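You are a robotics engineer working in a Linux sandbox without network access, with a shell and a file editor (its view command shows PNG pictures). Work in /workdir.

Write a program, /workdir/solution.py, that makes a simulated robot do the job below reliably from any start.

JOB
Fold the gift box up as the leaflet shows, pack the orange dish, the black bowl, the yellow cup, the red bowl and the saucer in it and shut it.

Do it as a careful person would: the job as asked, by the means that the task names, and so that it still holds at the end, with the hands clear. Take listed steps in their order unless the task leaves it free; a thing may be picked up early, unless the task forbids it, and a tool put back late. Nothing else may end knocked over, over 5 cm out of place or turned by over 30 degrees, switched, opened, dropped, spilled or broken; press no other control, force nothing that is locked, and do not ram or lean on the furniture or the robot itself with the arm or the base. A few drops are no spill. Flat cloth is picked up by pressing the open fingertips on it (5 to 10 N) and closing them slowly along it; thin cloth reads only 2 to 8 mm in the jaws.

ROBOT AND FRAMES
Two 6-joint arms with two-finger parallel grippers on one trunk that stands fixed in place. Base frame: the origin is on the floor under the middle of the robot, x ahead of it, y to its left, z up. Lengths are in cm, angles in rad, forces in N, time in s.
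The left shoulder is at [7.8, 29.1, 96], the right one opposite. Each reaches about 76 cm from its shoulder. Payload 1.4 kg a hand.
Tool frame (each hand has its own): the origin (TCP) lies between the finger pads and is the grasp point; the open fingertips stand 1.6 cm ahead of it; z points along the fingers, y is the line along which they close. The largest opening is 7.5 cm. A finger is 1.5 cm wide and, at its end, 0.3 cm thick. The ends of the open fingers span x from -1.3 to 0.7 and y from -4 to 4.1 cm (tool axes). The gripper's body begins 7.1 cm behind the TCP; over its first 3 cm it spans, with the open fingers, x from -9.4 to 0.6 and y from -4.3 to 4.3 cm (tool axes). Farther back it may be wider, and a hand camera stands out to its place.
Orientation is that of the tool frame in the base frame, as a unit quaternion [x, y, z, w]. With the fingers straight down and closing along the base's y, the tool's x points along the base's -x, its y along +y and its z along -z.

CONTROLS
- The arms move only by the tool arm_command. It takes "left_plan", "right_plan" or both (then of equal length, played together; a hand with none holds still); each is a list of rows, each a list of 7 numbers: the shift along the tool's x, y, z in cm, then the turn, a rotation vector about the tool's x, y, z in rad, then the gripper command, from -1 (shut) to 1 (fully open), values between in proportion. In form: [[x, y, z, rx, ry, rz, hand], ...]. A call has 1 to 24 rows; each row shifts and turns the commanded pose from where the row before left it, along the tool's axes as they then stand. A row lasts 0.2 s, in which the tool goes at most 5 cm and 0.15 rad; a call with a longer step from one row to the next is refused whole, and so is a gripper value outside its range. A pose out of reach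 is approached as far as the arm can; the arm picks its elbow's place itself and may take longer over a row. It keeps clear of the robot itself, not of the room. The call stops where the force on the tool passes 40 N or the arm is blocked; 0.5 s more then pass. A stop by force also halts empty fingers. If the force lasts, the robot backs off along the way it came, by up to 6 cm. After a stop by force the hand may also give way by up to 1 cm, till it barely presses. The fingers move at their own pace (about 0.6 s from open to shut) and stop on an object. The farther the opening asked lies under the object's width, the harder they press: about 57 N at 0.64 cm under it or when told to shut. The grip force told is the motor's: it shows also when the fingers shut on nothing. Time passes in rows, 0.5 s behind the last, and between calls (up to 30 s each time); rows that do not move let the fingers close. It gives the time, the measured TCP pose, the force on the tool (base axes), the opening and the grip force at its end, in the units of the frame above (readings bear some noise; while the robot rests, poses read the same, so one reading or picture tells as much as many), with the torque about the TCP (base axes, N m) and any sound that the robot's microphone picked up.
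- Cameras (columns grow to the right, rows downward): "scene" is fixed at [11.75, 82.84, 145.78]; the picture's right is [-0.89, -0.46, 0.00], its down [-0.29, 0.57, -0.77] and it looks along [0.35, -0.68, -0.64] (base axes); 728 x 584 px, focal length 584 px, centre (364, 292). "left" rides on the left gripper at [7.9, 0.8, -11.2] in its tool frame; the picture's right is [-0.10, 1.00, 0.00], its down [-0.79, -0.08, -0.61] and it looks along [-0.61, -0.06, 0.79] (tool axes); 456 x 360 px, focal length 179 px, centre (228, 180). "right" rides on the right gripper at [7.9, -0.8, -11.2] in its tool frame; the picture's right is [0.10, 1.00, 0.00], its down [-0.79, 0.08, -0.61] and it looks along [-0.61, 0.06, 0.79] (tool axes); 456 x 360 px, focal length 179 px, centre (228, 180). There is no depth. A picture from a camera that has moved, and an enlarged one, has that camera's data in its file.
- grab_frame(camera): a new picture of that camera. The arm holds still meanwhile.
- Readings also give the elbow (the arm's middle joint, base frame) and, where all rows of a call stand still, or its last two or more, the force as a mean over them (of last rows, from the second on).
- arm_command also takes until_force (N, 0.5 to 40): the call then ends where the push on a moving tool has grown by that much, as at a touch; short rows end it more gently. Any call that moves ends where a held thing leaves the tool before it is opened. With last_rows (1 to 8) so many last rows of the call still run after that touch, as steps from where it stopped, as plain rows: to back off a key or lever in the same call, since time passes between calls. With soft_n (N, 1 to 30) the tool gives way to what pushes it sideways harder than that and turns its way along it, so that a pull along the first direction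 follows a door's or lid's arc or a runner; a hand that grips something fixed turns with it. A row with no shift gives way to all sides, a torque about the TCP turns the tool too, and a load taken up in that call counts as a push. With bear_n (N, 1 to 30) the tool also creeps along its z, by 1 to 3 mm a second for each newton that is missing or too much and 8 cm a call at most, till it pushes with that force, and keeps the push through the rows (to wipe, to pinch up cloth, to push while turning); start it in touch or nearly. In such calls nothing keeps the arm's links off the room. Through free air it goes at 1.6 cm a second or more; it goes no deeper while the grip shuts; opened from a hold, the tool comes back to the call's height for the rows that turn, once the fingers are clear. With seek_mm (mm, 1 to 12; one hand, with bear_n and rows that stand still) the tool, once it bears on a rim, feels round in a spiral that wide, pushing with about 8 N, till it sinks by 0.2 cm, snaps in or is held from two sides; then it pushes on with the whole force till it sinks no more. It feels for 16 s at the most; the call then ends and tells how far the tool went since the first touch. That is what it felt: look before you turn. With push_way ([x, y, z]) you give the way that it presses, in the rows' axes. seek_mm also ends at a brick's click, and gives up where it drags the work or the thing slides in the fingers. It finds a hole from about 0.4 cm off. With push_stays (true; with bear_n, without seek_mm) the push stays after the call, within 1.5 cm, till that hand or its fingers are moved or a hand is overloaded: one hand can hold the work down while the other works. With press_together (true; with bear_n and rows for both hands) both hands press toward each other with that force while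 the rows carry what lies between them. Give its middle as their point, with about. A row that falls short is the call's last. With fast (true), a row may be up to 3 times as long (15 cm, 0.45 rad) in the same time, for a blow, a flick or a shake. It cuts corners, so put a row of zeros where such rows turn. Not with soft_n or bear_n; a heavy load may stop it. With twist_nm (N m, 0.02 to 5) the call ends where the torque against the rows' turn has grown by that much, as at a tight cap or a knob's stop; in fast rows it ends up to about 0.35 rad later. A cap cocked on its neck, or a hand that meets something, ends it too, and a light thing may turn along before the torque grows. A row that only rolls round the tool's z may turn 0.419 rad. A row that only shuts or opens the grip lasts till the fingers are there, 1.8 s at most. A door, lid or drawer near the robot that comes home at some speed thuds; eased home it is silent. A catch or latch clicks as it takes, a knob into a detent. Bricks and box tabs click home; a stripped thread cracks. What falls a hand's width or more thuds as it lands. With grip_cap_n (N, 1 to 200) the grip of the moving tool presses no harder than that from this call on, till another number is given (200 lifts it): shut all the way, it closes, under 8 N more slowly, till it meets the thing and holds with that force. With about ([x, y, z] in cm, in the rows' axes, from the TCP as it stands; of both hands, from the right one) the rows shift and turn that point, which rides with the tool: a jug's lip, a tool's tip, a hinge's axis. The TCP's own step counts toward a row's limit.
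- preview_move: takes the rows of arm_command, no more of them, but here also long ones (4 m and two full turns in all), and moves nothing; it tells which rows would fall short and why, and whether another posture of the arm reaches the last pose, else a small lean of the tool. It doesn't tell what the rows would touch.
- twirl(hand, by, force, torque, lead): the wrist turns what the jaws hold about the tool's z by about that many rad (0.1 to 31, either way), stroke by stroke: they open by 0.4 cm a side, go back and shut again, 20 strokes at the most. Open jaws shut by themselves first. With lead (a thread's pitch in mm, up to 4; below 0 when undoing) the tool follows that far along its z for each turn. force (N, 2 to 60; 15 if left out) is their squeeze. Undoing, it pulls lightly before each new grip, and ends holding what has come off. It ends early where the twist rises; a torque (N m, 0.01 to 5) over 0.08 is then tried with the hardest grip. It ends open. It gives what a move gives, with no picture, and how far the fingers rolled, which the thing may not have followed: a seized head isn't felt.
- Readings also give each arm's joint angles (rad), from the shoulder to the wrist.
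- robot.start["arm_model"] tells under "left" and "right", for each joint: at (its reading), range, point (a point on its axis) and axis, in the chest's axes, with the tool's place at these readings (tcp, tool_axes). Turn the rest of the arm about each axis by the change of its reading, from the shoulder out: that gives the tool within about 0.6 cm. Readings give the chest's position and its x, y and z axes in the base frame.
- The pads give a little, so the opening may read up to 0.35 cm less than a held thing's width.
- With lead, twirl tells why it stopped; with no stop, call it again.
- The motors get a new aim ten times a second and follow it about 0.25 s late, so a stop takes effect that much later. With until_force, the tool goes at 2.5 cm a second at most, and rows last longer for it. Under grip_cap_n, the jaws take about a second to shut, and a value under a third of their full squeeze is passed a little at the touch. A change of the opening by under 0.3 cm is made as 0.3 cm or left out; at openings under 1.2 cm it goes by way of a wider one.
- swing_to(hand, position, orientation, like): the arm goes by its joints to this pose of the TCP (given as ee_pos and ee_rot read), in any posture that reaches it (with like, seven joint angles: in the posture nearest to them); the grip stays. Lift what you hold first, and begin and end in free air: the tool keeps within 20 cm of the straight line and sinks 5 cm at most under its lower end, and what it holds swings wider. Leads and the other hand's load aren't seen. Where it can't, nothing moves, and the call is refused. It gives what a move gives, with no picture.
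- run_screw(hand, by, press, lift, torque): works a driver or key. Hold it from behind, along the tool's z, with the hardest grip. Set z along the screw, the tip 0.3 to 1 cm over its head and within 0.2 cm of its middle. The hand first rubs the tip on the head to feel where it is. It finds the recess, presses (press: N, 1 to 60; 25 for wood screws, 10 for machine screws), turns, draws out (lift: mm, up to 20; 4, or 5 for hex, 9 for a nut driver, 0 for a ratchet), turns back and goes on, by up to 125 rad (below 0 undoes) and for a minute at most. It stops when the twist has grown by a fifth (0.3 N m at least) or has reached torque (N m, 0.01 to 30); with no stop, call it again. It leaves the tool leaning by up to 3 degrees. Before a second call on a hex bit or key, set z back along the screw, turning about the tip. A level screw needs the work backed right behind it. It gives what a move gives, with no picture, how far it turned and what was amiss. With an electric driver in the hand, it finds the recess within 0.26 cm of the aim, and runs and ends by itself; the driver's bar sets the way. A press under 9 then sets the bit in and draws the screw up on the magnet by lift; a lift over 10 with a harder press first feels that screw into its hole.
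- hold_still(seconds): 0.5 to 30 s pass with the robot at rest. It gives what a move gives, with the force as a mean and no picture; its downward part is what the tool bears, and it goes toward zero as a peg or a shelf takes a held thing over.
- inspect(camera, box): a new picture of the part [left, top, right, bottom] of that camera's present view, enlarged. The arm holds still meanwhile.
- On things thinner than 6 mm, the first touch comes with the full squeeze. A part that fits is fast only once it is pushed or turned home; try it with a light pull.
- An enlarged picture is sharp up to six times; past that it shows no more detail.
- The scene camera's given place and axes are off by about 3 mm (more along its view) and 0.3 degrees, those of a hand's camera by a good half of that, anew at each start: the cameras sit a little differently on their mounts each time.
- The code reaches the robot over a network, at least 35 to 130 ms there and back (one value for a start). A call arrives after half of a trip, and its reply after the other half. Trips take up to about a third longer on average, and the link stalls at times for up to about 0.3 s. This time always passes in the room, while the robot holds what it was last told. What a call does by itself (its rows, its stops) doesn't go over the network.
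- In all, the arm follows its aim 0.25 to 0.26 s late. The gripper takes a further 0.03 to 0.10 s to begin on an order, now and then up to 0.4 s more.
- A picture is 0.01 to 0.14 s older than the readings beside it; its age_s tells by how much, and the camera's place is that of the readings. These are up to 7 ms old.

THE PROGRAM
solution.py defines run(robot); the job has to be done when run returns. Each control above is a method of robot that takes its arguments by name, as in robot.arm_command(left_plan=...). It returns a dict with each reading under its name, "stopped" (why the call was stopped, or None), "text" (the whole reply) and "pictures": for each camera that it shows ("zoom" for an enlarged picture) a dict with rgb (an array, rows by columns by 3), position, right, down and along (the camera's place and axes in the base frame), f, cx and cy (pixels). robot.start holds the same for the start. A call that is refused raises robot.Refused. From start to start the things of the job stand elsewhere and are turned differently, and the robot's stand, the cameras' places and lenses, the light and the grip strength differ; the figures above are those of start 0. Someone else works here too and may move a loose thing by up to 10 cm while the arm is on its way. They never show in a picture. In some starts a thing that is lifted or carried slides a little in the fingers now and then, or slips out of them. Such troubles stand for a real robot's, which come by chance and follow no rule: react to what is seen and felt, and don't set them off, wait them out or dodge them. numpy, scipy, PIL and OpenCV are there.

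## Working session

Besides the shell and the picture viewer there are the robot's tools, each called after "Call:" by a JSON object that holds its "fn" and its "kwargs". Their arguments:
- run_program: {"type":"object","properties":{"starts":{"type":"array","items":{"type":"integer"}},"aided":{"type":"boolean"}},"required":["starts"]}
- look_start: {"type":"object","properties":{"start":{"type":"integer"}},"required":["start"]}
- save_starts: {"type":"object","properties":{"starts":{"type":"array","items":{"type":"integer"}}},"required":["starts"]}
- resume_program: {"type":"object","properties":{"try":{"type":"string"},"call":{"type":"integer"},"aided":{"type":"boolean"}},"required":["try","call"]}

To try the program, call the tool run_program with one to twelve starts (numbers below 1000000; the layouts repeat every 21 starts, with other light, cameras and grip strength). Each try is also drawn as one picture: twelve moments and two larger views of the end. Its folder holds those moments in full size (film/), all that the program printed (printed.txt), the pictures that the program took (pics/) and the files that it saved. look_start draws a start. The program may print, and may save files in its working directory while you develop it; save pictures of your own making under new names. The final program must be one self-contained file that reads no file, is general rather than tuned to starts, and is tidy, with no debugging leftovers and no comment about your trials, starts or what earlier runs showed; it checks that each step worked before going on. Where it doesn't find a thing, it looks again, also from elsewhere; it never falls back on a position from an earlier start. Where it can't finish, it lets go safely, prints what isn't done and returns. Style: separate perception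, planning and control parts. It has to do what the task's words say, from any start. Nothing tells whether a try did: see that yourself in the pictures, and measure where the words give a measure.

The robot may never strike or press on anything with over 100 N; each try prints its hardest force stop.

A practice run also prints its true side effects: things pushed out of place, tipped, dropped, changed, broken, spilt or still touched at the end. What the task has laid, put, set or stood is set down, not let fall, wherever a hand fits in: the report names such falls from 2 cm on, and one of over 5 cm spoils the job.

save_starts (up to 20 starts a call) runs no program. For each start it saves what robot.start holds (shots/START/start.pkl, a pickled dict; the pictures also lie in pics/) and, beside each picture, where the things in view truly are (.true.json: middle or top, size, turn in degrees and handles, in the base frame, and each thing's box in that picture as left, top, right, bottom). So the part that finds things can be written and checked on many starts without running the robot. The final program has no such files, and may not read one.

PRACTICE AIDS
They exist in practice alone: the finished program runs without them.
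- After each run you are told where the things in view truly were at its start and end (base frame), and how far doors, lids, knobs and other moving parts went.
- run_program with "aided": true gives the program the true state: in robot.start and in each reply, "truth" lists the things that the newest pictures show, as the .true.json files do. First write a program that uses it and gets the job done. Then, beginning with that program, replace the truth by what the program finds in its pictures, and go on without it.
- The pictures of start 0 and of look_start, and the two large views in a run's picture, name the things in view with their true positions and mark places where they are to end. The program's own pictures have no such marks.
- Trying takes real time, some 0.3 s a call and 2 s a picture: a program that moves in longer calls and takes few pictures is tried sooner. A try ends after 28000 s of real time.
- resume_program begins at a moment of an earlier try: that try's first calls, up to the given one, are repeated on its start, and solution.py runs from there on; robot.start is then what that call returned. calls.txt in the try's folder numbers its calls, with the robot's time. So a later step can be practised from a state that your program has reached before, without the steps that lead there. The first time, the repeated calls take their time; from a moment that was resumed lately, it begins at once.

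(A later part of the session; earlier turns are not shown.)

```bash
cd /workdir && cat src/d_plan.py
```

```text
# ======================================================================================
# Planning: the hand's poses for each operation
# ======================================================================================

NO_FORCE = np.zeros(3)
DOWN = axes(-UP, (-1, 0, 0))        # fingers down, camera toward the robot


class Goal:
    """Where a point of the tool is truly to be, and the force it is to exert there."""

    def __init__(self, point, rot, at=TIP, opening=None, force=NO_FORCE, moment=NO_FORCE):
        self.point, self.rot, self.at = np.asarray(point, float), rot, np.asarray(at, float)
        self.opening, self.force, self.moment = opening, np.asarray(force, float), np.asarray(moment, float)

    @property
    def tcp(self):
        return self.point - self.rot @ self.at

    def but(self, shift=NO_FORCE, **changes):
        values = {**vars(self), **changes}
        values["point"] = values["point"] + shift
        return Goal(**values)

    def backed(self, distance):
        return self.but(-distance * self.rot[:, 2])

    def toward(self, other, part):
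        """The goal a part of the way to another one."""
        start = self.tcp + self.rot @ other.at
        moment = self.moment + np.cross(self.point - start, self.force)
        return Goal(start + part * (other.point - start),
                    self.rot @ turn(part * rotvec_of(self.rot.T @ other.rot)), other.at,
                    other.opening, self.force + part * (other.force - self.force), moment + part * (other.moment - moment))


def unloaded(goal):
    return goal.but(force=NO_FORCE, moment=NO_FORCE)


class Section:
    """The cross-section of a crease at a place along it, with a hand that stands across it.

    The hand can be either way round (flip), lean along the crease and roll about it.
    """

    def __init__(self, box, name, along, flip, lean, roll=0.0):
        at, self.axis, self.out, self.up = box.hinge(creases_of(name)[0])
        self.name, self.rest, self.roll = name, box.fold(name), roll
        self.origin = at + along * self.axis
        self.link = PANELS["wall top"].length if name == "inner wall" else 0.0
        self.length = INNER_WALL_DEPTH if name == "inner wall" else PANELS[name].length
        self.upright = turn(self.out * lean) @ axes(-self.up, flip * self.axis)
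        self.outer = vec(0, np.sign(self.upright[:, 1] @ self.out), 0)
        self.corner = 0.5 * abs(math.sin(lean))         # a leaning fingertip's corner is lower by this

    def spin(self, angle):
        return turn(self.axis * angle)

    def on_panel(self, angle, out, up=0.0):
        return (self.origin + self.link * self.spin(angle / 2) @ self.out
                + self.spin(angle) @ (out * self.out + up * self.up))

    def edge(self, angle):
        """The outer corner of the panel's free edge."""
        return self.on_panel(angle, self.length, -CARD / 2)

    @property
    def span(self):
        """How far out the edge lies when the panel is at rest."""
        return (self.edge(self.rest) - self.origin) @ self.out

    def pinch(self, angle, width, opening, press=0.0, thrust=0.0, beside=0.0):
        """One fingertip on the card near the crease, the other width away at the edge, turned with the panel."""
        foot = self.span + beside - width
        height = CARD / 2 + max(0.0, foot) * math.tan(self.rest)
        level = -math.atan2(height + CARD / 2, width)
        spin = self.spin(angle - self.rest)
        point = self.origin + spin @ (foot * self.out + (height + self.corner) * self.up)
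        force = -press * UP - thrust * self.out
        moment = crease_moment(self.name, angle, self.rest) * self.axis + np.cross(self.origin - point, force)
        return Goal(point, spin @ self.spin(level) @ self.upright, TIP - self.outer * width / 2, opening, force, moment)

    def fork(self, angle, bite, press=0.0, inner_gap=0.0, outer_gap=0.0):
        """The jaws astride the panel, holding it at an angle unless there are gaps."""
        roll = max(0.0, angle - SQUARE)
        slant = angle - roll
        width = (bite * math.cos(slant) + CARD) / math.sin(slant)
        opening = min(width + inner_gap + outer_gap, FULL_OPENING)
        tip = self.edge(angle) + self.spin(roll) @ ((outer_gap - opening / 2) * self.out
                                                    + (self.corner - bite) * self.up)
        if inner_gap:
            return Goal(tip, self.spin(roll) @ self.upright, TIP, opening)
        moment = crease_moment(self.name, angle, self.rest) * self.axis + np.cross(tip - self.origin, press * UP)
        return Goal(tip, self.spin(roll) @ self.upright, TIP, max(0.0, width - 0.35), -press * UP, moment)

    def clamp(self, angle, foot, roll, press, thrust, gap=0.0):
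        """One fingertip on the card a foot inside the crease, the other finger holding the panel over at an angle."""
        low, slant = CARD / 2 + 0.25 * math.sin(roll), angle - roll
        if slant < SQUARE:
            width = self.length * math.cos(slant) + CARD / 2 + foot * math.cos(roll) - low * math.sin(roll)
        else:
            width = (CARD / 2 + foot * math.sin(angle) + low * math.cos(angle)) / math.sin(slant)
        width = min(width + gap, FULL_OPENING)
        point = self.origin - foot * self.out + (low + self.corner) * self.up
        moment = crease_moment(self.name, angle, self.rest) * self.axis
        return Goal(point, self.spin(roll) @ self.upright, TIP - self.outer * width / 2, width,
                    -press * UP - thrust * self.out, moment)

    def grip(self, angle, out, opening=0.0):
        """The jaws flat on the panel's faces, their tips that far out from the crease."""
        moment = 0.0 if opening else crease_moment(self.name, angle, self.rest)
        return Goal(self.on_panel(angle, out), self.spin(angle - SQUARE) @ self.upright, TIP, opening,
                    moment=moment * self.axis)


INNER_WALL_DEPTH = 4.88         # between the tabs
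LEANS = np.arange(-40, 41, 10) * DEG


class Task:
    """Something for one hand to do, in one of several styles.

    goals() gives the hand's main poses and shapes() the box's at each of them, touched the panels
    that the fingers may meet, and support() the points that need the table under them.  The planner
    sets way, and holder if the other hand has to hold the box.
    """

    name, touched, hands = "box", [], tuple(HANDS)
    holding = way = holder = None

    def __str__(self):
        return f"{type(self).__name__.lower()} the {self.name}"

    def shapes(self, box):
        return [box]

    def support(self, box, style):
        return [box.point((0, 0, 0))]


class Hold(Task):
    """Presses the box onto the table with shut fingers."""

    opening, hover = 0.0, 1.0

    def __init__(self, spots, press):
        self.spots, self.press = spots, press

    def styles(self, box):
        leans = [vec(0, 0, 0)] + [rz(a) @ vec(22 * DEG, 0, 0) for a in np.arange(8) * 45 * DEG]
        lying = card_points(box.placed(0, 0, 0))
        lying = cKDTree(lying[lying[:, 2] < TABLE + 0.4, :2])
        spots = [spot for spot in self.spots if lying.query(spot)[0] < 0.9]
        return itertools.product(spots, leans, np.arange(6) * 60 * DEG)

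    def awkwardness(self, style):
        return 0.5 * np.linalg.norm(style[1])

    def support(self, box, style):
        return [box.point((*style[0], 0))]

    def goals(self, box, style):
        spot, lean, spin = style
        rot = box.rot @ turn(lean) @ axes(-UP, rz(spin)[:, 0])
        return [Goal(box.point((*spot, CARD)), rot, TIP, 0.0, -self.press * UP)]


class Steady(Hold):
    """Keeps the box from sliding and tipping, with the front wall between the jaws."""

    touched = ["front wall", "wall top", "inner wall", "near front ear", "far front ear"]
    opening, hover = 2.6, 0.0

    def __init__(self):
        super().__init__([(x, -8.33) for x in (-4, 0, 4)], 8.0)

    def styles(self, box):
        return itertools.product(self.spots, [vec(0, lean, 0) for lean in LEANS], (0, math.pi))

    def goals(self, box, style):
        spot, lean, spin = style
        rot = box.rot @ turn(lean) @ axes(-UP, rz(spin)[:, 0])
        return [Goal(box.point((*spot, 3.4)), rot, TIP, 0.0, -self.press * UP)]


class Fold(Task):
    """Takes a panel to a peak angle."""

    def __init__(self, name, peak):
        self.name, self.peak = name, peak
        self.panel = panel = PANELS[creases_of(name)[0]]
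        rim = (PANELS[name].outline - panel.hinge[:2]) @ np.column_stack([panel.outward[:2], panel.axis[:2]])
        edge = rim[rim[:, 0] > rim[:, 0].max() - 0.01, 1]
        self.places = (-1.5, 0, 1.5) if name == "inner wall" else np.linspace(edge.min() + 2.5, edge.max() - 2.5, 3)

    def section(self, box, style):
        return Section(box, self.name, *style)

    def angles(self, box):
        return np.linspace(box.fold(self.name), self.peak, 4)

    def shapes(self, box):
        return [box.folded(self.name, angle) for angle in self.angles(box)]

    def outcome(self, box):
        return box.folded(self.name, max(box.fold(self.name), kept_angle(self.name, self.peak)))

    @property
    def touched(self):
        return creases_of(self.name)

    def styles(self, box):
        return itertools.product(self.places, (1, -1), LEANS)

    def awkwardness(self, style):
        return abs(style[2]) + 0.02 * abs(style[0])

    def ready(self, goal, distance):
        """Where the hand waits before its first goal."""
        return unloaded(goal).but(distance * UP)


class Prise(Fold):
    """Lifts a panel off the table: one fingertip presses by the crease, the other takes the edge, the hand rolls."""

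    PRESS, THRUST = 19.0, 4.0

    def section(self, box, style):
        crease = super().section(box, style)
        crease.origin, crease.link = crease.origin + crease.link * crease.out, 0.0
        return crease

    def styles(self, box):
        return itertools.product(self.places, (1, -1), LEANS[1:-1])

    def awkwardness(self, style):
        return 1.5 * abs(style[2]) + 0.02 * abs(style[0])

    def support(self, box, style):
        crease = self.section(box, style)
        return [crease.origin, crease.edge(0) + crease.out]

    def angles(self, box):
        return [box.fold(self.name), self.peak]

    def outcome(self, box):
        return box.copy(**{self.name: box.angles[self.name] + 18 * DEG})

    def goals(self, box, style):
        crease = self.section(box, style)
        return [self.landing(crease, 1.0), self.rolled(crease, self.peak, crease.span - 0.3)]

    def landing(self, crease, gap):
        """Both fingertips pressed down, the outer one on the table, a gap away from the edge."""
        width = crease.span + 1.6 * gap - 0.15
        goal = crease.pinch(crease.rest, width, width - 0.1, self.PRESS, (1 - gap) * self.THRUST / 2, gap)
        return goal.but(moment=goal.moment - self.PRESS / 2 * width * crease.axis)

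    def rolled(self, crease, angle, width):
        eased = ((angle - crease.rest) / (42 * DEG)) ** 2
        return crease.pinch(angle, width, width - 0.1, self.PRESS - 6 * eased, self.THRUST * (1 - eased))


class Bend(Fold):
    """Folds a raised panel with one hand: the jaws close astride its edge and roll about the crease."""

    PRESS = 8.0

    def support(self, box, style):
        crease = self.section(box, style)
        return [crease.origin + k * crease.axis for k in (-2, 2)]

    def bite(self, crease):
        return float(np.clip((crease.edge(crease.rest) - crease.origin) @ crease.up - 0.2, 1.3, 2.6))

    def angles(self, box):
        return [max(box.fold(self.name), 20 * DEG), min(SQUARE, self.peak), self.peak]

    def goals(self, box, style):
        crease = self.section(box, style)
        first, *others = self.angles(box)
        return [crease.fork(first, self.bite(crease), 0, 0.7, 0.7)] + [
            crease.fork(angle, self.bite(crease), self.PRESS) for angle in others]


class Carry(Bend):
    """Slides the box along a path of places, holding it by a raised side."""

    def __init__(self, name, box, path):
        super().__init__(name, box.fold(name) if box.fold(name) > 78 * DEG else SQUARE)
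        self.path = path


class Flatten(Fold):
    """Folds an upright panel far over, so that it stays upright: one fingertip presses inside it, and the jaws close."""

    PRESS, THRUST = 18.0, 3.5

    def styles(self, box):
        return itertools.product(self.places, (1, -1), LEANS[1:-1], vec(28, 36, 45) * DEG)

    def awkwardness(self, style):
        return abs(style[2]) + 0.02 * abs(style[0]) + 2 * (45 * DEG - style[3])

    def support(self, box, style):
        crease = self.section(box, style)
        return [crease.origin, crease.origin - self.foot(crease) * crease.out]

    def foot(self, crease):
        return min(4.6, FULL_OPENING - 0.75 - crease.length * math.cos(crease.rest - 6 * DEG))

    def goal(self, crease, angle, gap=0.0):
        roll = float(np.interp(angle / DEG, (65, 115), (6 * DEG, crease.roll)))
        thrust = self.THRUST * crease_moment(self.name, angle, crease.rest) / self.panel.strength
        return crease.clamp(angle, self.foot(crease), roll, self.PRESS, thrust, gap)

    def stroke(self, crease, first):
        """Goals up to the peak, as far apart as the jaws' least step."""
        goals = [self.goal(crease, self.peak)]
        for angle in steps(self.peak, first, DEG):
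            goal = self.goal(crease, angle)
            if goal.opening > goals[-1].opening + 0.31:
                goals.append(goal)
        return goals[::-1]

    def goals(self, box, style):
        crease = self.section(box, style)
        first, *others = self.angles(box)
        return [self.goal(crease, first, 0.6)] + [self.goal(crease, angle) for angle in others]


class Swing(Fold):
    """Folds an ear: the jaws take it from above and turn about its upright crease."""

    OUT, BITE, AHEAD = 4.2, 1.6, 22 * DEG
    holding = Hold([(-4, -4), (4, -4), (-4, 4), (4, 4), (0, 17), (0, 25), (0, -16.5)], 14.0)

    def styles(self, box):
        upward = np.sign(box.hinge(self.name)[1][2])
        return itertools.product([upward * (2.27 - self.BITE)], (1, -1), upward * SQUARE + LEANS[2:-2])

    def awkwardness(self, style):
        return abs(abs(style[2]) - SQUARE)

    def goals(self, box, style):
        crease = self.section(box, style)
        return [self.astride(crease, 3.2)] + [crease.grip(angle, self.OUT, 0.3) for angle in self.angles(box)[1:]]

    def astride(self, crease, opening):
        """The jaws start a little ahead in their turn, as the wrist's range is short."""
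        goal = crease.grip(crease.rest, self.OUT, opening)
        return goal.but(rot=crease.spin(self.AHEAD) @ goal.rot)


FRONT = ["front wall", "wall top", "inner wall"]


def with_front(box, *degrees):
    return box.copy(**dict(zip(FRONT, vec(*degrees) * DEG)))


class Raise(Fold):
    """Pushes the front wall up, with a fingertip at the edge of the inner wall."""

    holding = Hold([(x, y) for x in (-3.5, 0, 3.5) for y in (0, 4)], 18.0)
< truncated lines 369-393 >
...x))
        return [np.interp(angle / DEG, np.maximum.accumulate(rows[:, :3].sum(1)), column) for column in rows.T]

    def shape(self, box, angle):
        return with_front(box, *self.stage(box, angle)[:3])

    def angles(self, box):
        return np.linspace(sum(self.rest(box)) * DEG, self.peak, 4)

    def shapes(self, box):
        return [self.shape(box, angle) for angle in self.angles(box)]

    def roll(self, angle):
        return self.ROLL

    def opening(self, angle, snug):
        return 0.0

    def goal(self, box, style, angle):
        wall, roll = Section(box, "front wall", *style), self.roll(angle)
        corner = self.shape(box, angle).hinge("inner wall")[0] + style[0] * wall.axis
        finger = wall.spin(max(angle, SQUARE + roll))
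        tip = corner + wall.spin(angle) @ wall.out * INNER_WALL_DEPTH - finger @ wall.out * (INNER_WALL_DEPTH - self.OUT)
        tip += finger @ wall.out * max(0.0, TABLE + 0.3 - tip[2]) / math.cos(roll) + wall.corner * UP
        tip += np.interp(angle / DEG, (150, 210), (CARD, 0)) * wall.out - finger @ UP * CARD / 2
        opening = self.opening(angle, ((wall.origin - tip) @ wall.out + CARD / 2) / math.cos(roll))
        inward, down = self.stage(box, angle)[3:]
        return Goal(tip, wall.spin(roll) @ wall.upright, TIP - wall.outer * opening / 2, opening,
                    -inward * wall.out - down * UP)

    def goals(self, box, style):
        first, *others = [self.goal(box, style, angle) for angle in self.angles(box)]
        return [first.but(box.rot @ vec(0, -1.5, 0))] + others


class Break(Fold):
    """Folds the narrow wall top, which wouldn't give before the inner wall does, in jaws that reach down to its crease."""

    touched = Raise.touched
    TILT, FRONT = 45 * DEG, 38 * DEG

    def __init__(self):
        super().__init__("inner wall", SQUARE + self.TILT - self.FRONT)

    def styles(self, box):
        return itertools.product(self.places, (1, -1), LEANS[2:-2])

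    def support(self, box, style):
        return [box.point((x, -8, 0)) for x in (-4, 4)]

    def outcome(self, box):
        return with_front(box, 50, 46, 18)

    def shape(self, box, angle):
        front = np.interp(angle, (self.peak - 25 * DEG, self.peak), (box.fold("front wall"), self.FRONT))
        return box.copy(**{"front wall": front, "wall top": angle - box.angles["inner wall"]})

    def shapes(self, box):
        return [self.shape(box, angle) for angle in self.angles(box)]

    def goal(self, box, style, angle):
        """The inner fingertip just under the crease, the jaws at an angle to the front wall."""
        shape = self.shape(box, angle)
        crease = self.section(shape, style)
        moment = 19.0 * min(1.0, (angle - box.fold("inner wall")) / (10 * DEG))
        return Goal(crease.origin + CARD / 2 * crease.up - 0.2 * crease.out + crease.corner * UP,
                    crease.spin(angle - SQUARE) @ crease.upright, TIP - crease.outer * 0.3, 0.0,
                    -moment / 5.1 / math.cos(shape.fold("front wall")) * UP, moment * crease.axis)

    def astride(self, box, style, angle, opening):
        return unloaded(self.goal(box, style, angle)).but(opening=opening)

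    def goals(self, box, style):
        first, *others = self.angles(box)
        return [self.astride(box, style, first, 2.2)] + [self.goal(box, style, angle) for angle in others]


class Tuck(Raise):
    """Rolls the inner wall over the ears with one finger, then pinches both walls till the tabs are home."""

    holding = Hold([(0, 4), (-3.5, 4), (3.5, 4), (0, 11), (0, 17)], 16.0)
    OUT = 2.9

    def __init__(self):
        super().__init__(3 * SQUARE)

    def stages(self, box):
        front, top, inner = self.rest(box)
        return [(front, top, inner, 1, 0), (75, top + 10, inner + 8, 3, 1.5), (88, top + 22, inner + 14, 3, 4),
                (90, 92, 55, 2, 6), (90, 85, 95, 0, 7)]

    def roll(self, angle):
        return float(np.interp(angle / DEG, (200, 255), (self.ROLL, 0)))

    def opening(self, angle, snug):
        return float(np.interp(angle / DEG, (172, 192), (5.6, snug)))

    def outcome(self, box):
        return with_front(box, 90, 74, 105)

    def pinch(self, box, style, height, width, press):
        """The inner fingertip at a height, a width away from the front wall's face."""
        goal = self.goal(box, style, self.peak)
        point = box.point((box.local(goal.point)[0], width - 8.82, height + 0.5 * abs(math.sin(style[2]))))
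        return Goal(point, goal.rot, TIP + np.sign(goal.at - TIP) * width / 2, width, -press * UP)


class Seat(Fold):
    """Presses on the top of the front wall till the tabs click home."""

    touched = Raise.touched
    HEIGHT = 5.4

    def __init__(self):
        super().__init__("inner wall", math.pi)

    def styles(self, box):
        return itertools.product((-3, 0, 3), (1, -1), LEANS[2:-2])

    def support(self, box, style):
        return [box.point((style[0], -8, 0))]

    def shapes(self, box):
        return [box]

    def outcome(self, box):
        box = with_front(box, 90, 90, 90)
        box.locked = True
        return box

    def goals(self, box, style):
        along, flip, lean = style
        return [Goal(box.point((along, -8.15, self.HEIGHT)), box.rot @ ry(lean) @ axes(-UP, (0, flip, 0)),
                     TIP, 0.0, -20 * UP)]


class Lift(Fold):
    """Begins to fold the back wall up, lifting the lid by its flap."""

    holding = Steady()
    touched = ["flap"]
    OUT, FLEX = 2.0, 6 * DEG

    def __init__(self, peak=46 * DEG):
        super().__init__("back wall", peak)

    def styles(self, box):
        return itertools.product((-3, 0, 3), (1, -1), LEANS)

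    def outcome(self, box):
        return box.copy(**{"back wall": 13 * DEG, "lid": 5 * DEG})

    def shape(self, box, angle):
        flex = self.FLEX * min(1.0, (angle - box.fold("back wall")) / (13 * DEG))
        return box.copy(**{"back wall": angle, "lid": box.fold("lid") + flex})

    def shapes(self, box):
        return [self.shape(box, angle) for angle in self.angles(box)]

    def goal(self, box, style, angle, opening=0.0):
        flap = Section(self.shape(box, angle), "flap", *style)
        goal = flap.grip(flap.rest, self.OUT, opening)
        return goal if opening else goal.but(force=1.2 * flap.up)

    def goals(self, box, style):
        first, *others = self.angles(box)
        return [self.goal(box, style, first, 2.4)] + [self.goal(box, style, angle) for angle in others]

    def ready(self, goal, distance):
        return unloaded(goal).backed(distance)


class Push(Fold):
    """Pushes the lifted lid up with shut fingers, which folds the back wall."""

    holding = Steady()
    touched = ["lid", "flap"]

    def __init__(self, peak=100 * DEG):
        super().__init__("lid", peak)

    def styles(self, box):
        return itertools.product((-3, 0, 3), (1, -1), LEANS[1:-1], vec(-33, -45) * DEG)

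    def rest(self, box):
        """The lid's angle to the table."""
        return box.fold("back wall") + box.fold("lid")

    def outcome(self, box):
        return box.copy(**{"back wall": 46 * DEG, "lid": 8 * DEG})

    def shape(self, box, angle):
        back = min(SQUARE, box.fold("back wall") + 0.85 * (angle - self.rest(box)))
        return box.copy(**{"back wall": back, "lid": angle - back})

    def angles(self, box):
        return np.linspace(self.rest(box), self.peak, 3)

    def shapes(self, box):
        return [self.shape(box, angle) for angle in self.angles(box)]

    def goal(self, box, style, angle):
        """The fingers' side against the lid's end at first, their tips on its face later."""
        wall = Section(box, "back wall", *style)
        corner = self.shape(box, angle).hinge("flap")[0] + style[0] * wall.axis
        finger = wall.spin(max(angle, SQUARE + wall.roll))
        bite = np.interp(angle / DEG, (120, 150), (3.2, 5.5))
        return Goal(corner - finger @ (bite * wall.out + (CARD + wall.corner) * UP), wall.spin(wall.roll) @ wall.upright,
                    TIP, 0.0, 1.5 * wall.spin(angle)[:, 2])

    def goals(self, box, style):
        first, *others = [self.goal(box, style, angle) for angle in self.angles(box)]
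        return [first.but(-unit(first.force))] + others

    def ready(self, goal, distance):
        return unloaded(goal).backed(distance)


class Shoehorn(Steady):
    """Holds the front wall and leans away from the lid, so that the flap lands on the inner finger.

    As the hand rolls up again, that finger guides the flap in behind the wall.
    """

    touched = Steady.touched + ["flap"]
    WIDE, STEEP = 48 * DEG, 24 * DEG

    def styles(self, box):
        return itertools.product([(x, -8.33) for x in (-3.5, 0, 3.5)], [vec(0, lean, 0) for lean in LEANS[2:-2]],
                                 (0, math.pi))

    def leaning(self, box, style, lean, slack=0.0, press=0.0):
        """The outer fingertip stays on the wall's face, and the inner finger lies on its top."""
        upright = super().goals(box, style)[0].rot
        opening = 0.98 * math.cos(lean) + 1.9 * math.sin(lean) + slack
        outer = vec(0, -np.sign(upright[:, 1] @ box.rot[:, 1]), 0)
        return Goal(box.point((style[0][0], -8.82, 3.45)), turn(box.rot[:, 0] * lean) @ upright,
                    TIP + outer * opening / 2, opening, -press * UP)

    def goals(self, box, style):
        wide, steep = (self.leaning(box, style, lean) for lean in (self.WIDE, self.STEEP))
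        return 3 * super().goals(box, style) + [wide, wide, steep, wide.backed(4)]


class Shut(Push):
    """Pushes the raised lid over and down."""

    holding = Shoehorn()
    UPRIGHT = 118 * DEG         # up to here the lid would tip the box if that weren't held fast
    LANDED, GUIDED = 157 * DEG, 170 * DEG

    def __init__(self):
        super().__init__(math.pi)

    def outcome(self, box):
        return box.copy(**{"back wall": SQUARE, "lid": SQUARE, "flap": SQUARE})

    def angles(self, box):
        first = self.rest(box)
        return [first, max(first, 95 * DEG), max(first, self.UPRIGHT), 138 * DEG, self.LANDED, 166 * DEG, self.peak]


class Grasp(Task):
    """Has the jaws round a dish that stands at one of some spots, given in the box frame.

    The hand leans about the line along which it closes; the broad side of its fingers faces a heading.
    """

    LEANS = np.arange(-10, 41, 10) * DEG
    GAP = 0.3           # under the fingertips

    def __init__(self, name, spots, spare):
        self.name, self.dish, self.spots = name, DISHES[name], spots
        self.opening = min(FULL_OPENING, 2 * self.dish.radius + spare)

    def styles(self, box):
        return itertools.product(self.spots, self.LEANS, np.arange(24) * 15 * DEG)

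    def awkwardness(self, style):
        return abs(style[1])

    def support(self, box, style):
        return [box.point(style[0])]

    def goal(self, centre, lean, heading):
        """The pads at the rim of a dish whose foot is at a point of the base frame."""
        rim = self.dish.height - 0.1
        bite = (rim - self.GAP - 0.55 * abs(math.sin(lean))) / (math.cos(lean) + 0.3 * math.sin(lean))
        return Goal(centre + rim * UP, rz(heading) @ ry(-lean) @ DOWN, TIP - bite * vec(0.3, 0, 1), self.opening)

    def goals(self, box, style):
        spot, lean, heading = style
        goal = self.goal(box.point(spot), lean, box.yaw + heading)
        return [goal, goal.but(7 * UP)]


class Take(Grasp):
    def __init__(self, name, box, centre):
        super().__init__(name, [box.local(centre)], 2.6)


class Park(Grasp):
    """Puts a dish, which is taken in a way that the planner sets, somewhere else on the table."""

    taken = None

    def __init__(self, name, spots):
        super().__init__(name, spots, 1.5)


class Pack(Park):
    """Puts the smallest dish in the middle of the box and another in a free corner."""

    MIDDLE, HALF = vec(0, 0.5), vec(6.3, 7.0)       # of the floor that the wings and the flap leave free
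    SMALLEST = min(DISHES.values(), key=lambda dish: dish.radius)

    def __init__(self, name, box):
        radius = DISHES[name].radius
        corner = unit(self.HALF - radius) * (radius + self.SMALLEST.radius + 0.75)
        slots = [vec(0, 0)] if name == self.SMALLEST.name else [corner * (x, y) for x in (-1, 1) for y in (-1, 1)]
        spots = sorted((self.eased(self.MIDDLE + slot, radius, box) for slot in slots), key=lambda row: -row[0])
        Grasp.__init__(self, name, [spot for gap, spot in spots if gap > min(0.1, spots[0][0] - 0.1)], 0.7)

    def eased(self, slot, radius, box):
        """The gap to the other dishes and the spot, at or near a slot."""
        spots = level_grid(vec(*slot, CARD), (1.6, 1.61), 0.2).reshape(-1, 3)
        gaps = np.minimum((self.HALF + 0.6 - radius - np.abs(spots[:, :2] - self.MIDDLE)).min(1), 0.6)
        for name, centre in box.contents.items():
            gaps = np.minimum(gaps, np.linalg.norm(spots - centre, axis=1) - radius - DISHES[name].radius)
        best = np.argmax(gaps - 0.2 * np.linalg.norm(spots[:, :2] - slot, axis=1))
        return gaps[best], spots[best]

    def outcome(self, box):
        box = box.copy()
        box.contents[self.name] = min(self.spots, key=lambda spot: (spot[1], spot[0]))
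        return box


def next_task(box, sides):
    """What the leaflet and the packing ask for next; None when the box is shut."""
    angle = {name: value / DEG for name, value in box.angles.items()}

    def erect(name, least, peak):
        if angle[name] < 12:
            return Prise(name, box.fold(name) + 42 * DEG)
        if angle[name] < 48:
            return Bend(name, 112 * DEG)
        return Flatten(name, peak * DEG) if angle[name] < least else None

    def steps_in_order():
        if not box.locked:
            if angle["front wall"] < 30:
                yield erect(sides[0], 0, 0)
                if box.fold("inner wall") < 11 * DEG:
                    yield Prise("inner wall", box.fold("inner wall") + 42 * DEG)
                yield from (erect(side, 78, 152) for side in sides[::-1])
                ears = [f"{side} {end} ear" for end in ("front", "back") for side in ("near", "far")]
                yield from (Swing(ear, 148 * DEG) for ear in ears if angle[ear] < 72)
                yield Raise()
            if angle["wall top"] + angle["inner wall"] < 45:
                yield Break()
            yield Tuck() if angle["wall top"] + angle["inner wall"] < 155 else Seat()
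        lid = angle["back wall"] + angle["lid"]
        if lid < 8:
            yield from (erect(wing, 90, 168) for wing in ("near wing", "far wing"))
            yield erect("flap", 66, 132)
            yield Lift()
        if lid < 36:
            yield Push()
        yield from (Pack(name, box) for name in DISHES if name not in box.contents)
        if lid < 172:
            yield Shut()

    return next(filter(None, steps_in_order()), None)
```

```bash
cd /workdir && cat src/d_plan2.py tmp/p1.py tmp/c5.py
```

```text
# ======================================================================================
# Planning: reach, clearance, routes and the place of the box
# ======================================================================================
# A margin is positive when all is well; one unit is about a centimetre or a tenth of a radian.

HAND_PLANES = [np.unique(ConvexHull(part).equations.round(5), axis=0) for part in hand_hulls(0.0)[4:]]
PLATFORM_FRONT, PLATFORM_TOP = 16.3, 89.0
BENT_ELBOW = 0.68
AMPLE = 1.5


def strain(margin):
    """What a short margin costs."""
    return np.where(margin > 0, np.maximum(0, AMPLE - margin) ** 2 / AMPLE, math.inf)


def raised_points(box, touched=()):
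    """Points of the card and the contents that stand above the table, and which of them lie on certain panels."""
    points = np.vstack([card_points(box)] + [box.point(spot) + DISHES[name].points for name, spot in box.contents.items()])
    gripped = np.zeros(len(points), bool)
    gripped[:len(CARD_PANEL)] = np.isin(CARD_PANEL, [NAMES.index(name) for name in touched])
    raised = points[:, 2] > TABLE + 0.6
    return points[raised], gripped[raised]


def hand_margin(goal, points, gripped):
    """Clearance of the hand from the table and from points, of which some may be between the jaws."""
    local = (points - goal.tcp) @ goal.rot
    from_finger = np.column_stack([local[:, 0], np.abs(local[:, 1]) - goal.opening / 2, local[:, 2]])[~gripped]
    margin = AMPLE
    for k, planes in enumerate(HAND_PLANES):
        near = from_finger if k < 4 else local
        if len(near):
            margin = min(margin, (near @ planes[:, :3].T + planes[:, 3]).max(1).min() - (0.1 if k < 3 else 0.5))
    for k, hull in enumerate(hand_hulls(goal.opening)):
        if k not in (0, 4):
            margin = min(margin, (hull @ goal.rot[2]).min() + goal.tcp[2] - TABLE - (0.4 if k in (1, 5) else 1.0))
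    return margin


def posture_margin(q):
    return np.minimum(10 * joint_margin(q) - 1, np.nan_to_num(10 * (q[..., 2] - BENT_ELBOW), nan=-9))


def balls_gap(first, second):
    """The least gap between two sets of balls, for any leading axes."""
    (a, radii), (b, other_radii) = first, second
    squares = dot(a, a)[..., None] + dot(b, b)[..., None, :] - 2 * a @ b.swapaxes(-1, -2)
    return (np.sqrt(np.maximum(squares, 0)) - radii[:, None] - other_radii).min((-1, -2))


def platform_margin(balls):
    centres, radii = balls
    beyond = np.maximum(centres[..., [0, 2]] - vec(PLATFORM_FRONT, PLATFORM_TOP), 0)
    return (np.linalg.norm(beyond, axis=-1) - radii)[..., :-4].min(-1) - 1.5


def place_rotations(places):
    out, side = arm_plane(places[:, 2])
    return np.stack([out, side, 0 * out + UP], -1)


def at_places(points, places):
    """Points of a box that stands at the origin, for each of many places (rows of x, y and yaw)."""
    return points @ place_rotations(places).swapaxes(1, 2) + (places * vec(1, 1, 0))[:, None]


def path_between(start, end):
    count = np.linalg.norm((end - start) * vec(1, 1, 20)) + 1
    return start + steps(0, 1, 1 / count)[:, None] * (end - start)


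class Way:
    """One hand and one style for a task, with the goals for a box that stands at the origin."""

    def __init__(self, hand, style, goals, support, cost, tall):
        self.hand, self.style, self.support, self.cost, self.tall = hand, style, np.array(support), cost, tall
        self.opening = max(goal.opening for goal in goals)
        self.tcps, self.rots, self.points, self.forces, self.moments = (
            np.array([getattr(goal, key) for goal in goals]) for key in ("tcp", "rot", "point", "force", "moment"))


class Planner:
    CARRY_COST, PARK_COST, RETRY_COST, CLOSED = 2.5, 1.5, 0.6, 30.0
    GRID = np.stack(np.meshgrid(np.arange(26, 57, 3), np.arange(-24, 13, 4), np.arange(-40, 41, 10) * DEG,
                                indexing="ij"), -1)

    def __init__(self, room):
        self.room = room
        self.sides = ["near side", "far side"]
        self.maps = {}
        self.tried = Counter()

    # ---- One task ----

    def room_margin(self, balls):
        centres, radii = balls
        return np.minimum(platform_margin(balls), (self.room.leaflet_distance(centres) - radii).min(-1) - 0.5)

    def in_the_way(self, balls, names):
        """For each dish, whether an arm comes too near it; the last axes of the balls are goal, ball and place."""
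        centres, radii = balls
        return [(self.room.dish_distance(name, centres) - radii).min((-1, -2)) < 0.8 for name in names]

    def ways(self, task, box, shapes):
        """The ways in which a hand keeps clear of the box itself, the least awkward first."""
        box = box.placed(0, 0, 0)
        clouds = [raised_points(shape.placed(0, 0, 0), task.touched) for shape in shapes]
        points = clouds[0][0]
        tall = cKDTree(points) if len(clouds) == 1 and (points[:, 2] > TABLE + 10).any() else None
        ways = []
        for style in task.styles(box):
            goals = task.goals(box, style)
            margin = min(hand_margin(goal, *cloud) for goal, cloud in zip(itertools.cycle(goals), clouds))
            cost = task.awkwardness(style) + strain(margin)
            if margin > 0:
                ways += [Way(hand, style, goals, task.support(box, style),
                             cost + self.RETRY_COST * self.tried[str(task), hand, str(style)], tall)
                         for hand in task.hands]
        return sorted(ways, key=lambda way: way.cost)

    def rate(self, way, places, index, dishes=()):
        """Of the places with some indices, those where a way is open; its cost and the arm's balls there.

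        The balls are those of the arm as it lies and as it is commanded.
        """
        rots = place_rotations(places[index])
        q = inverse(way.hand, at_places(way.tcps, places[index]), rots[:, None] @ way.rots)
        margin = np.minimum(posture_margin(q).min(1),
                            self.room.table_margin(at_places(way.support, places[index])).min(1) * 2 - 2)
        index, rots, q, margin = (array[margin > 0] for array in (index, rots, q, margin))
        if len(index) == 0:
            return index, margin, None
        lag = give(way.hand, q, at_places(way.points, places[index]), way.forces @ rots.swapaxes(1, 2),
                   way.moments @ rots.swapaxes(1, 2))
        lying, commanded = (arm_balls(way.hand, posture, way.opening) for posture in (q, q + lag))
        margins = [10 * joint_margin(q + lag), 20 * (0.28 - np.linalg.norm(lag[..., 3:], axis=-1)),
                   self.room_margin(lying), platform_margin(commanded)]
        if way.tall:
            local = (lying[0][..., -10:, :] - (places[index] * vec(1, 1, 0))[:, None, None]) @ rots[:, None]
            margins.append((way.tall.query(local, distance_upper_bound=10)[0] - lying[1][-10:]).min(-1))
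        cost = way.cost + strain(np.minimum(margin, np.min(margins, (0, 2))))
        cost = cost + self.PARK_COST * 2 * sum(self.in_the_way(lying, dishes))
        return index, cost, (np.concatenate([lying[0], commanded[0]], 2), np.tile(lying[1], 2))

    def best(self, task, box, places, depth, dishes=()):
        """For each place the least cost of a task, with the worker's and the holder's way.

        Holders are sought for that many of each hand's best ways.
        """
        shapes, everywhere = task.shapes(box), np.arange(len(places))
        costs = {hand: np.full((len(places), depth), math.inf) for hand in HANDS}
        workers = {hand: np.full((len(places), depth), None) for hand in HANDS}
        centres = {}
        for way in self.ways(task, box, shapes):
            known = costs[way.hand]
            index, cost, balls = self.rate(way, places, everywhere[known.max(1) > way.cost], dishes)
            better = cost < known[index].max(1)
            if better.any():
                slots = index[better], known[index[better]].argmax(1)
                centres.setdefault(way.hand, np.zeros((*known.shape, *balls[0].shape[1:])))[slots] = balls[0][better]
                known[slots], workers[way.hand][slots] = cost[better], way
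        total, chosen = np.full(len(places), math.inf), np.full((len(places), 2), None)

        def offer(index, cost, hand, holder):
            better = cost.min(1) < total[index]
            index, slots = index[better], cost[better].argmin(1)
            total[index], chosen[index, 0], chosen[index, 1] = cost[better].min(1), workers[hand][index, slots], holder

        if not task.holding:
            for hand in HANDS:
                offer(everywhere, costs[hand], hand, None)
        for holder in self.ways(task.holding, box, shapes) if task.holding else ():
            hand = OTHER[holder.hand]
            index, cost, balls = self.rate(holder, places, everywhere[costs[hand].min(1) + holder.cost < total], dishes)
            if len(index):
                gaps = balls_gap((centres[hand][index], balls[1]), (balls[0][:, None], balls[1])).min(-1)
                offer(index, costs[hand][index] + cost[:, None] + strain(gaps / 2 - 1.2), hand, holder)
        return total, chosen

    def choose(self, task, box):
        """Gives a task its best way where the box stands; returns the cost."""
        cost, chosen = self.best(task, box, box.place[None], 12 if task.holding else 1, list(self.room.dishes))
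        task.way, task.holder = chosen[0]
        return cost[0]

    def by_grip(self, task, box):
        """The best cost and way of grasping a dish, for each hand and lean."""
        others, found = [name for name in self.room.dishes if name != task.name], {}
        for way in self.ways(task, box, task.shapes(box)):
            key = way.hand, way.style[1]
            if way.cost < found.get(key, [math.inf])[0]:
                cost = self.rate(way, box.place[None], np.arange(1), others)[1].min(initial=math.inf)
                if cost < found.get(key, [math.inf])[0]:
                    found[key] = cost, way
        return found

    def choose_transfer(self, task, box):
        """Gives a task that moves a dish its best ways of taking it and of putting it down; returns the cost."""
        takes = self.by_grip(Take(task.name, box, self.room.dishes[task.name]), box)
        puts = self.by_grip(task, box)
        options = [(takes[key][0] + puts[key][0], takes[key][1], puts[key][1]) for key in takes if key in puts]
        cost, task.taken, task.way = min(options, key=lambda row: row[0], default=(math.inf, None, None))
        return cost

    def parking(self, name, box, path=()):
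        """The task of putting a dish within easy reach, clear of the box where it is and where it will go."""
        card = at_places(card_points(box.placed(0, 0, 0))[::3], np.array([box.place, *path]))
        spots = level_grid(vec(45, 0, TABLE), (24, 66), 2.0).reshape(-1, 3)
        clearance = cKDTree(card.reshape(-1, 3)[:, :2]).query(spots[:, :2])[0] - DISHES[name].radius
        margins = [clearance - 3, self.room.table_margin(spots) - 4.5, self.room.leaflet_distance(spots) - 9,
                   np.linalg.norm(spots - self.room.dishes[name], axis=1) - 5]
        margins += [self.room.dish_distance(other, spots) - 6.5 for other in self.room.dishes if other != name]
        chosen = []
        for hand in HANDS:
            merit = (np.minimum(clearance, 14) - 0.3 * np.abs(np.linalg.norm((spots - arm_base(hand))[:, :2], axis=1) - 42)
                     - 0.06 * np.linalg.norm(spots - self.room.dishes[name], axis=1))
            merit[np.min(margins, 0) < 0] = -math.inf
            for _ in range(2):
                if merit.max() > -math.inf:
                    chosen.append(spots[merit.argmax()])
                    merit[np.linalg.norm(spots - chosen[-1], axis=1) < 8] = -math.inf
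        task = Park(name, [box.local(spot) for spot in chosen])
        if self.choose_transfer(task, box) == math.inf:
            raise Failed(f"the {name} can't be moved")
        return task

    # ---- The whole job ----

    def remaining(self, box):
        """The tasks that are left, each with the box as it should be by then."""
        tasks = []
        while task := next_task(box, self.sides):
            if isinstance(task, Pack) and task.name in self.room.dishes:
                task.hands = [min(HANDS, key=lambda hand: np.linalg.norm(self.room.dishes[task.name] - arm_base(hand)))]
            tasks.append((task, box))
            box = task.outcome(box)
        return tasks

    def standing_room(self, box, places):
        """Where the box has its floor on the table and is clear of the leaflet."""
        floor = np.column_stack([PANELS["floor"].outline, [TABLE] * 4])
        card = card_points(box.placed(0, 0, 0))[::5]
        return ((self.room.table_margin(at_places(floor, places)).min(1) > 0.8)
                & (self.room.leaflet_distance(at_places(card, places)).min(1) > 1.5))

    def cost_map(self, task, box):
        """A task's cost at each place of the grid, with a share of the cost round it, as the box may slide."""
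        key = str(task), tuple(task.hands)
        if key not in self.maps:
            places = self.GRID.reshape(-1, 3)
            cost, free = np.full(len(places), self.CLOSED), self.standing_room(box, places)
            cost[free] = np.minimum(self.best(task, box, places[free], 2 if task.holding else 1)[0], self.CLOSED)
            around = uniform_filter(np.minimum(cost, cost.min() + 5).reshape(self.GRID.shape[:3]), 3, mode="nearest")
            self.maps[key] = cost + 0.3 * np.maximum(0, around.ravel() - cost)
        return self.maps[key]

    def swept_dishes(self, box, path, within):
        card = at_places(card_points(box.placed(0, 0, 0))[::2], path[::-2]) * vec(1, 1, 0)
        return [name for name in self.room.dishes if self.room.dish_distance(name, card).min() < within]

    def carriers(self, box):
        """The open ways of holding the box by a side where it stands, with their costs."""
        found = []
        for side in self.sides:
            if box.fold(side) > 12 * DEG:
                task = Carry(side, box, None)
                for way in self.ways(task, box, task.shapes(box)):
                    cost = self.rate(way, box.place[None], np.arange(1), list(self.room.dishes))[1].min(initial=math.inf)
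                    if cost < math.inf:
                        found.append((cost, side, way))
        return sorted(found, key=lambda row: row[0])

    def carrying(self, box, target, carriers):
        """The cost and the task of sliding the box to a place."""
        path, best = path_between(box.place, target), (math.inf, None)
        if self.standing_room(box, path[len(path) // 2:]).all():
            for first_cost, side, way in carriers:
                if first_cost < best[0]:
                    index, costs, _ = self.rate(way, path, np.arange(len(path)))
                    if len(index) == len(path) and max(first_cost, costs.max()) < best[0]:
                        best = max(first_cost, costs.max()), Carry(side, box, path)
                        best[1].way = way
        return best

    def relocation(self, box, tasks, cost_here):
        """The task of moving the box, if the rest of the job is the easier for it."""
        places, later = self.GRID.reshape(-1, 3), 0.0
        for task, shape in tasks[:0:-1]:
            later = later + self.cost_map(task, shape)
            later = np.minimum(later, later.min() + self.CARRY_COST + 1)
        totals = self.cost_map(*tasks[0]) + later + self.CARRY_COST
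        apart = np.linalg.norm((places - box.place) * vec(1, 1, 20), axis=1)
        best_total, best = min(cost_here, self.CLOSED + 5) + (later + 0 * apart)[apart.argmin()], None
        totals, carriers = totals + 0.04 * apart, None
        for k in np.argsort(totals)[:150]:
            if totals[k] < best_total and apart[k] > 2:
                carriers = self.carriers(box) if carriers is None else carriers
                path = path_between(box.place, places[k])
                total = totals[k] + self.PARK_COST * len(self.swept_dishes(box, path, 2.5))
                if total < best_total:
                    cost, task = self.carrying(box, places[k], carriers)
                    if total + cost / 2 < best_total:
                        best_total, best = total + cost / 2, task
        return best

    def pick_first_side(self, box):
        """The box can't be moved until one side is up."""
        def cost(side):
            prise = Prise(side, 42 * DEG)
            return self.choose(prise, box) + self.choose(Bend(side, SQUARE), prise.outcome(box))

        self.sides.sort(key=cost)

    def plan(self, box):
        """The next task with its ways: one of the job's, or moving the box or a dish to make room for it."""
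        tasks = self.remaining(box)
        if not tasks:
            return None
        task, packing = tasks[0][0], isinstance(tasks[0][0], Pack)
        cost = self.choose(task, box)
        carry = self.relocation(box, tasks, cost) if max(map(box.fold, self.sides)) > 12 * DEG else None
        if carry:
            for name in self.swept_dishes(box, carry.path, 2.5):
                return self.parking(name, box, carry.path)
            task = carry
        elif cost == math.inf:
            raise Failed(f"no hand can {task}")
        elif packing:
            return task if self.choose_transfer(task, box) < cost + 4 else self.parking(task.name, box)
        for way in filter(None, (task.way, task.holder)):
            balls = self.rate(way, box.place[None], np.arange(1))[2]
            lying = balls[0][:, :, :len(balls[1]) // 2], balls[1][:len(balls[1]) // 2]
            for name, near in zip(self.room.dishes, self.in_the_way(lying, self.room.dishes)):
                if near[0]:
                    return self.parking(name, box, carry.path if carry else ())
        return task

    # ---- Routes ----

    def route(self, hand, start, end, opening, box, other_balls, held=None):
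        """Goals that take a hand from one posture to another, clear of everything."""
        tree = cKDTree(np.vstack([raised_points(box)[0], box.point((0, 0, 0))]))

        def margins(q):
            centres, radii = balls = arm_balls(hand, q, opening)
            distances = [centres[..., 2] - TABLE, tree.query(centres, distance_upper_bound=15)[0]]
            distances += [self.room.dish_distance(name, centres) for name in self.room.dishes if name != held]
            return np.min([self.room_margin(balls), (np.min(distances, 0) - radii).min(-1),
                           balls_gap(balls, other_balls) - 2], 0)

        def lifted(q, height):
            tcp, rot = forward(hand, q)
            raised = inverse(hand, tcp + height * UP, rot)
            return raised if posture_margin(raised) > -0.5 else q - vec(0, height / 50, 0, 0, 0, 0)

        generator = np.random.default_rng(0)
        ends = np.minimum(margins(np.array([start, end])), 2.5) - 0.3
        for attempt in range(600):
            height = (0, 4, 8, 14, 20)[attempt % 5]
            vias = [start, lifted(start, height), lifted(end, height), end]
            if attempt >= 5:
                via = (vias[1] + vias[2]) / 2 + generator.normal(size=6) * min(0.6, 0.1 + attempt / 300)
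                if posture_margin(via) < 0:
                    continue
                vias.insert(2, via)
            path = np.array([a + part * (b - a) for a, b in zip(vias, vias[1:])
                             for part in steps(0, 1, 0.07 / (np.abs((b - a) * vec(1, 1, 1, 0.6, 0.6, 0.6)).max() + 1e-6))])
            tcps, rots = forward(hand, path)
            wanted = np.min([ends[k] + 0.3 * np.linalg.norm(tcps - forward(hand, q)[0], axis=1)
                             for k, q in enumerate((start, end))], 0)
            if (margins(path) >= np.minimum(wanted, 2.5)).all():
                return [Goal(tcp + rot @ TIP, rot, TIP, opening) for tcp, rot in zip(tcps, rots)]
        raise Setback(f"no clear route for the {hand} hand")
exec(open('dev/off.py').read())
rooms=pickle.load(open('tmp/rooms.pkl','rb'))
def sim(n,verbose):
    room,box=rooms[n]; box=Box(*box.place); pl=Planner(room); t0=time.time(); pl.pick_first_side(box); out=[]
    for i in range(70):
        t1=time.time()
        try: task=pl.plan(box)
        except Failed as e: out.append(f'FAILED {e}'); break
        if task is None: break
        w=task.way; c=pl.rate(w,box.place[None],np.arange(1))[1]
        if verbose: print(i,task,w.hand,[np.round(x,2).tolist() for x in w.style],round(float(w.cost),2),c.round(2),task.holder and (np.round(task.holder.style[0],1).tolist(),round(float(task.holder.cost),2)),f'{time.time()-t1:.1f}s',flush=True)
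        if isinstance(task,Carry): box=task.outcome(box).placed(*task.path[-1]); out.append(f'[{box.x:.0f},{box.y:.0f},{D(box.yaw):.0f}]')
        elif isinstance(task,Pack): box=box.copy(); box.contents[task.name]=w.style[0]; del room.dishes[task.name]; out.append(f'{task.name[0]}{c[0]:.1f}')
        elif isinstance(task,Park): room.dishes[task.name]=box.point(w.style[0]); out.append(f'park {task.name[:3]}{room.dishes[task.name][:2].round()}')
        else: box=task.outcome(box); out.append(f'{type(task).__name__[:2]}{c[0]:.1f}')
    print(n,rooms[n][1].place[:2].round(),' '.join(out),f'{time.time()-t0:.0f}s',flush=True)
for n in sys.argv[2:]: sim(int(n),sys.argv[1]=='v')
exec(open('dev/off.py').read())
rooms={}
for n in range(40):
    r=R0(n); rig=Rig(r); views=[]
    for c in('scene','left','right'):
        v=rig.view(c,r.start['pictures'][c]); rig.belief.update(v); views.append(v)
    room=Room(); room.survey(views,rig.box); room.find_dishes(views,DN); rooms[n]=(room,rig.box)
    o=[]
    for k in DN:
        t=r.truth.get(k)
        o.append(k[:3]+(' -' if k not in room.dishes else ' ?' if not t else f" {np.linalg.norm(room.dishes[k][:2]-t['centre'][:2]):.1f}"))
        if t: room.dishes[k]=vec(*t['centre'][:2],TABLE)
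    if any(x[4:] in '-?' or float(x[4:])>1.2 for x in o): print(n,' '.join(o),flush=True)
for k,v in list(globals().items()):
    if isinstance(v,type) and v.__module__=='__main__': v.__module__='sol'; setattr(_m,k,v)
pickle.dump(rooms,open('tmp/rooms.pkl','wb'))
```

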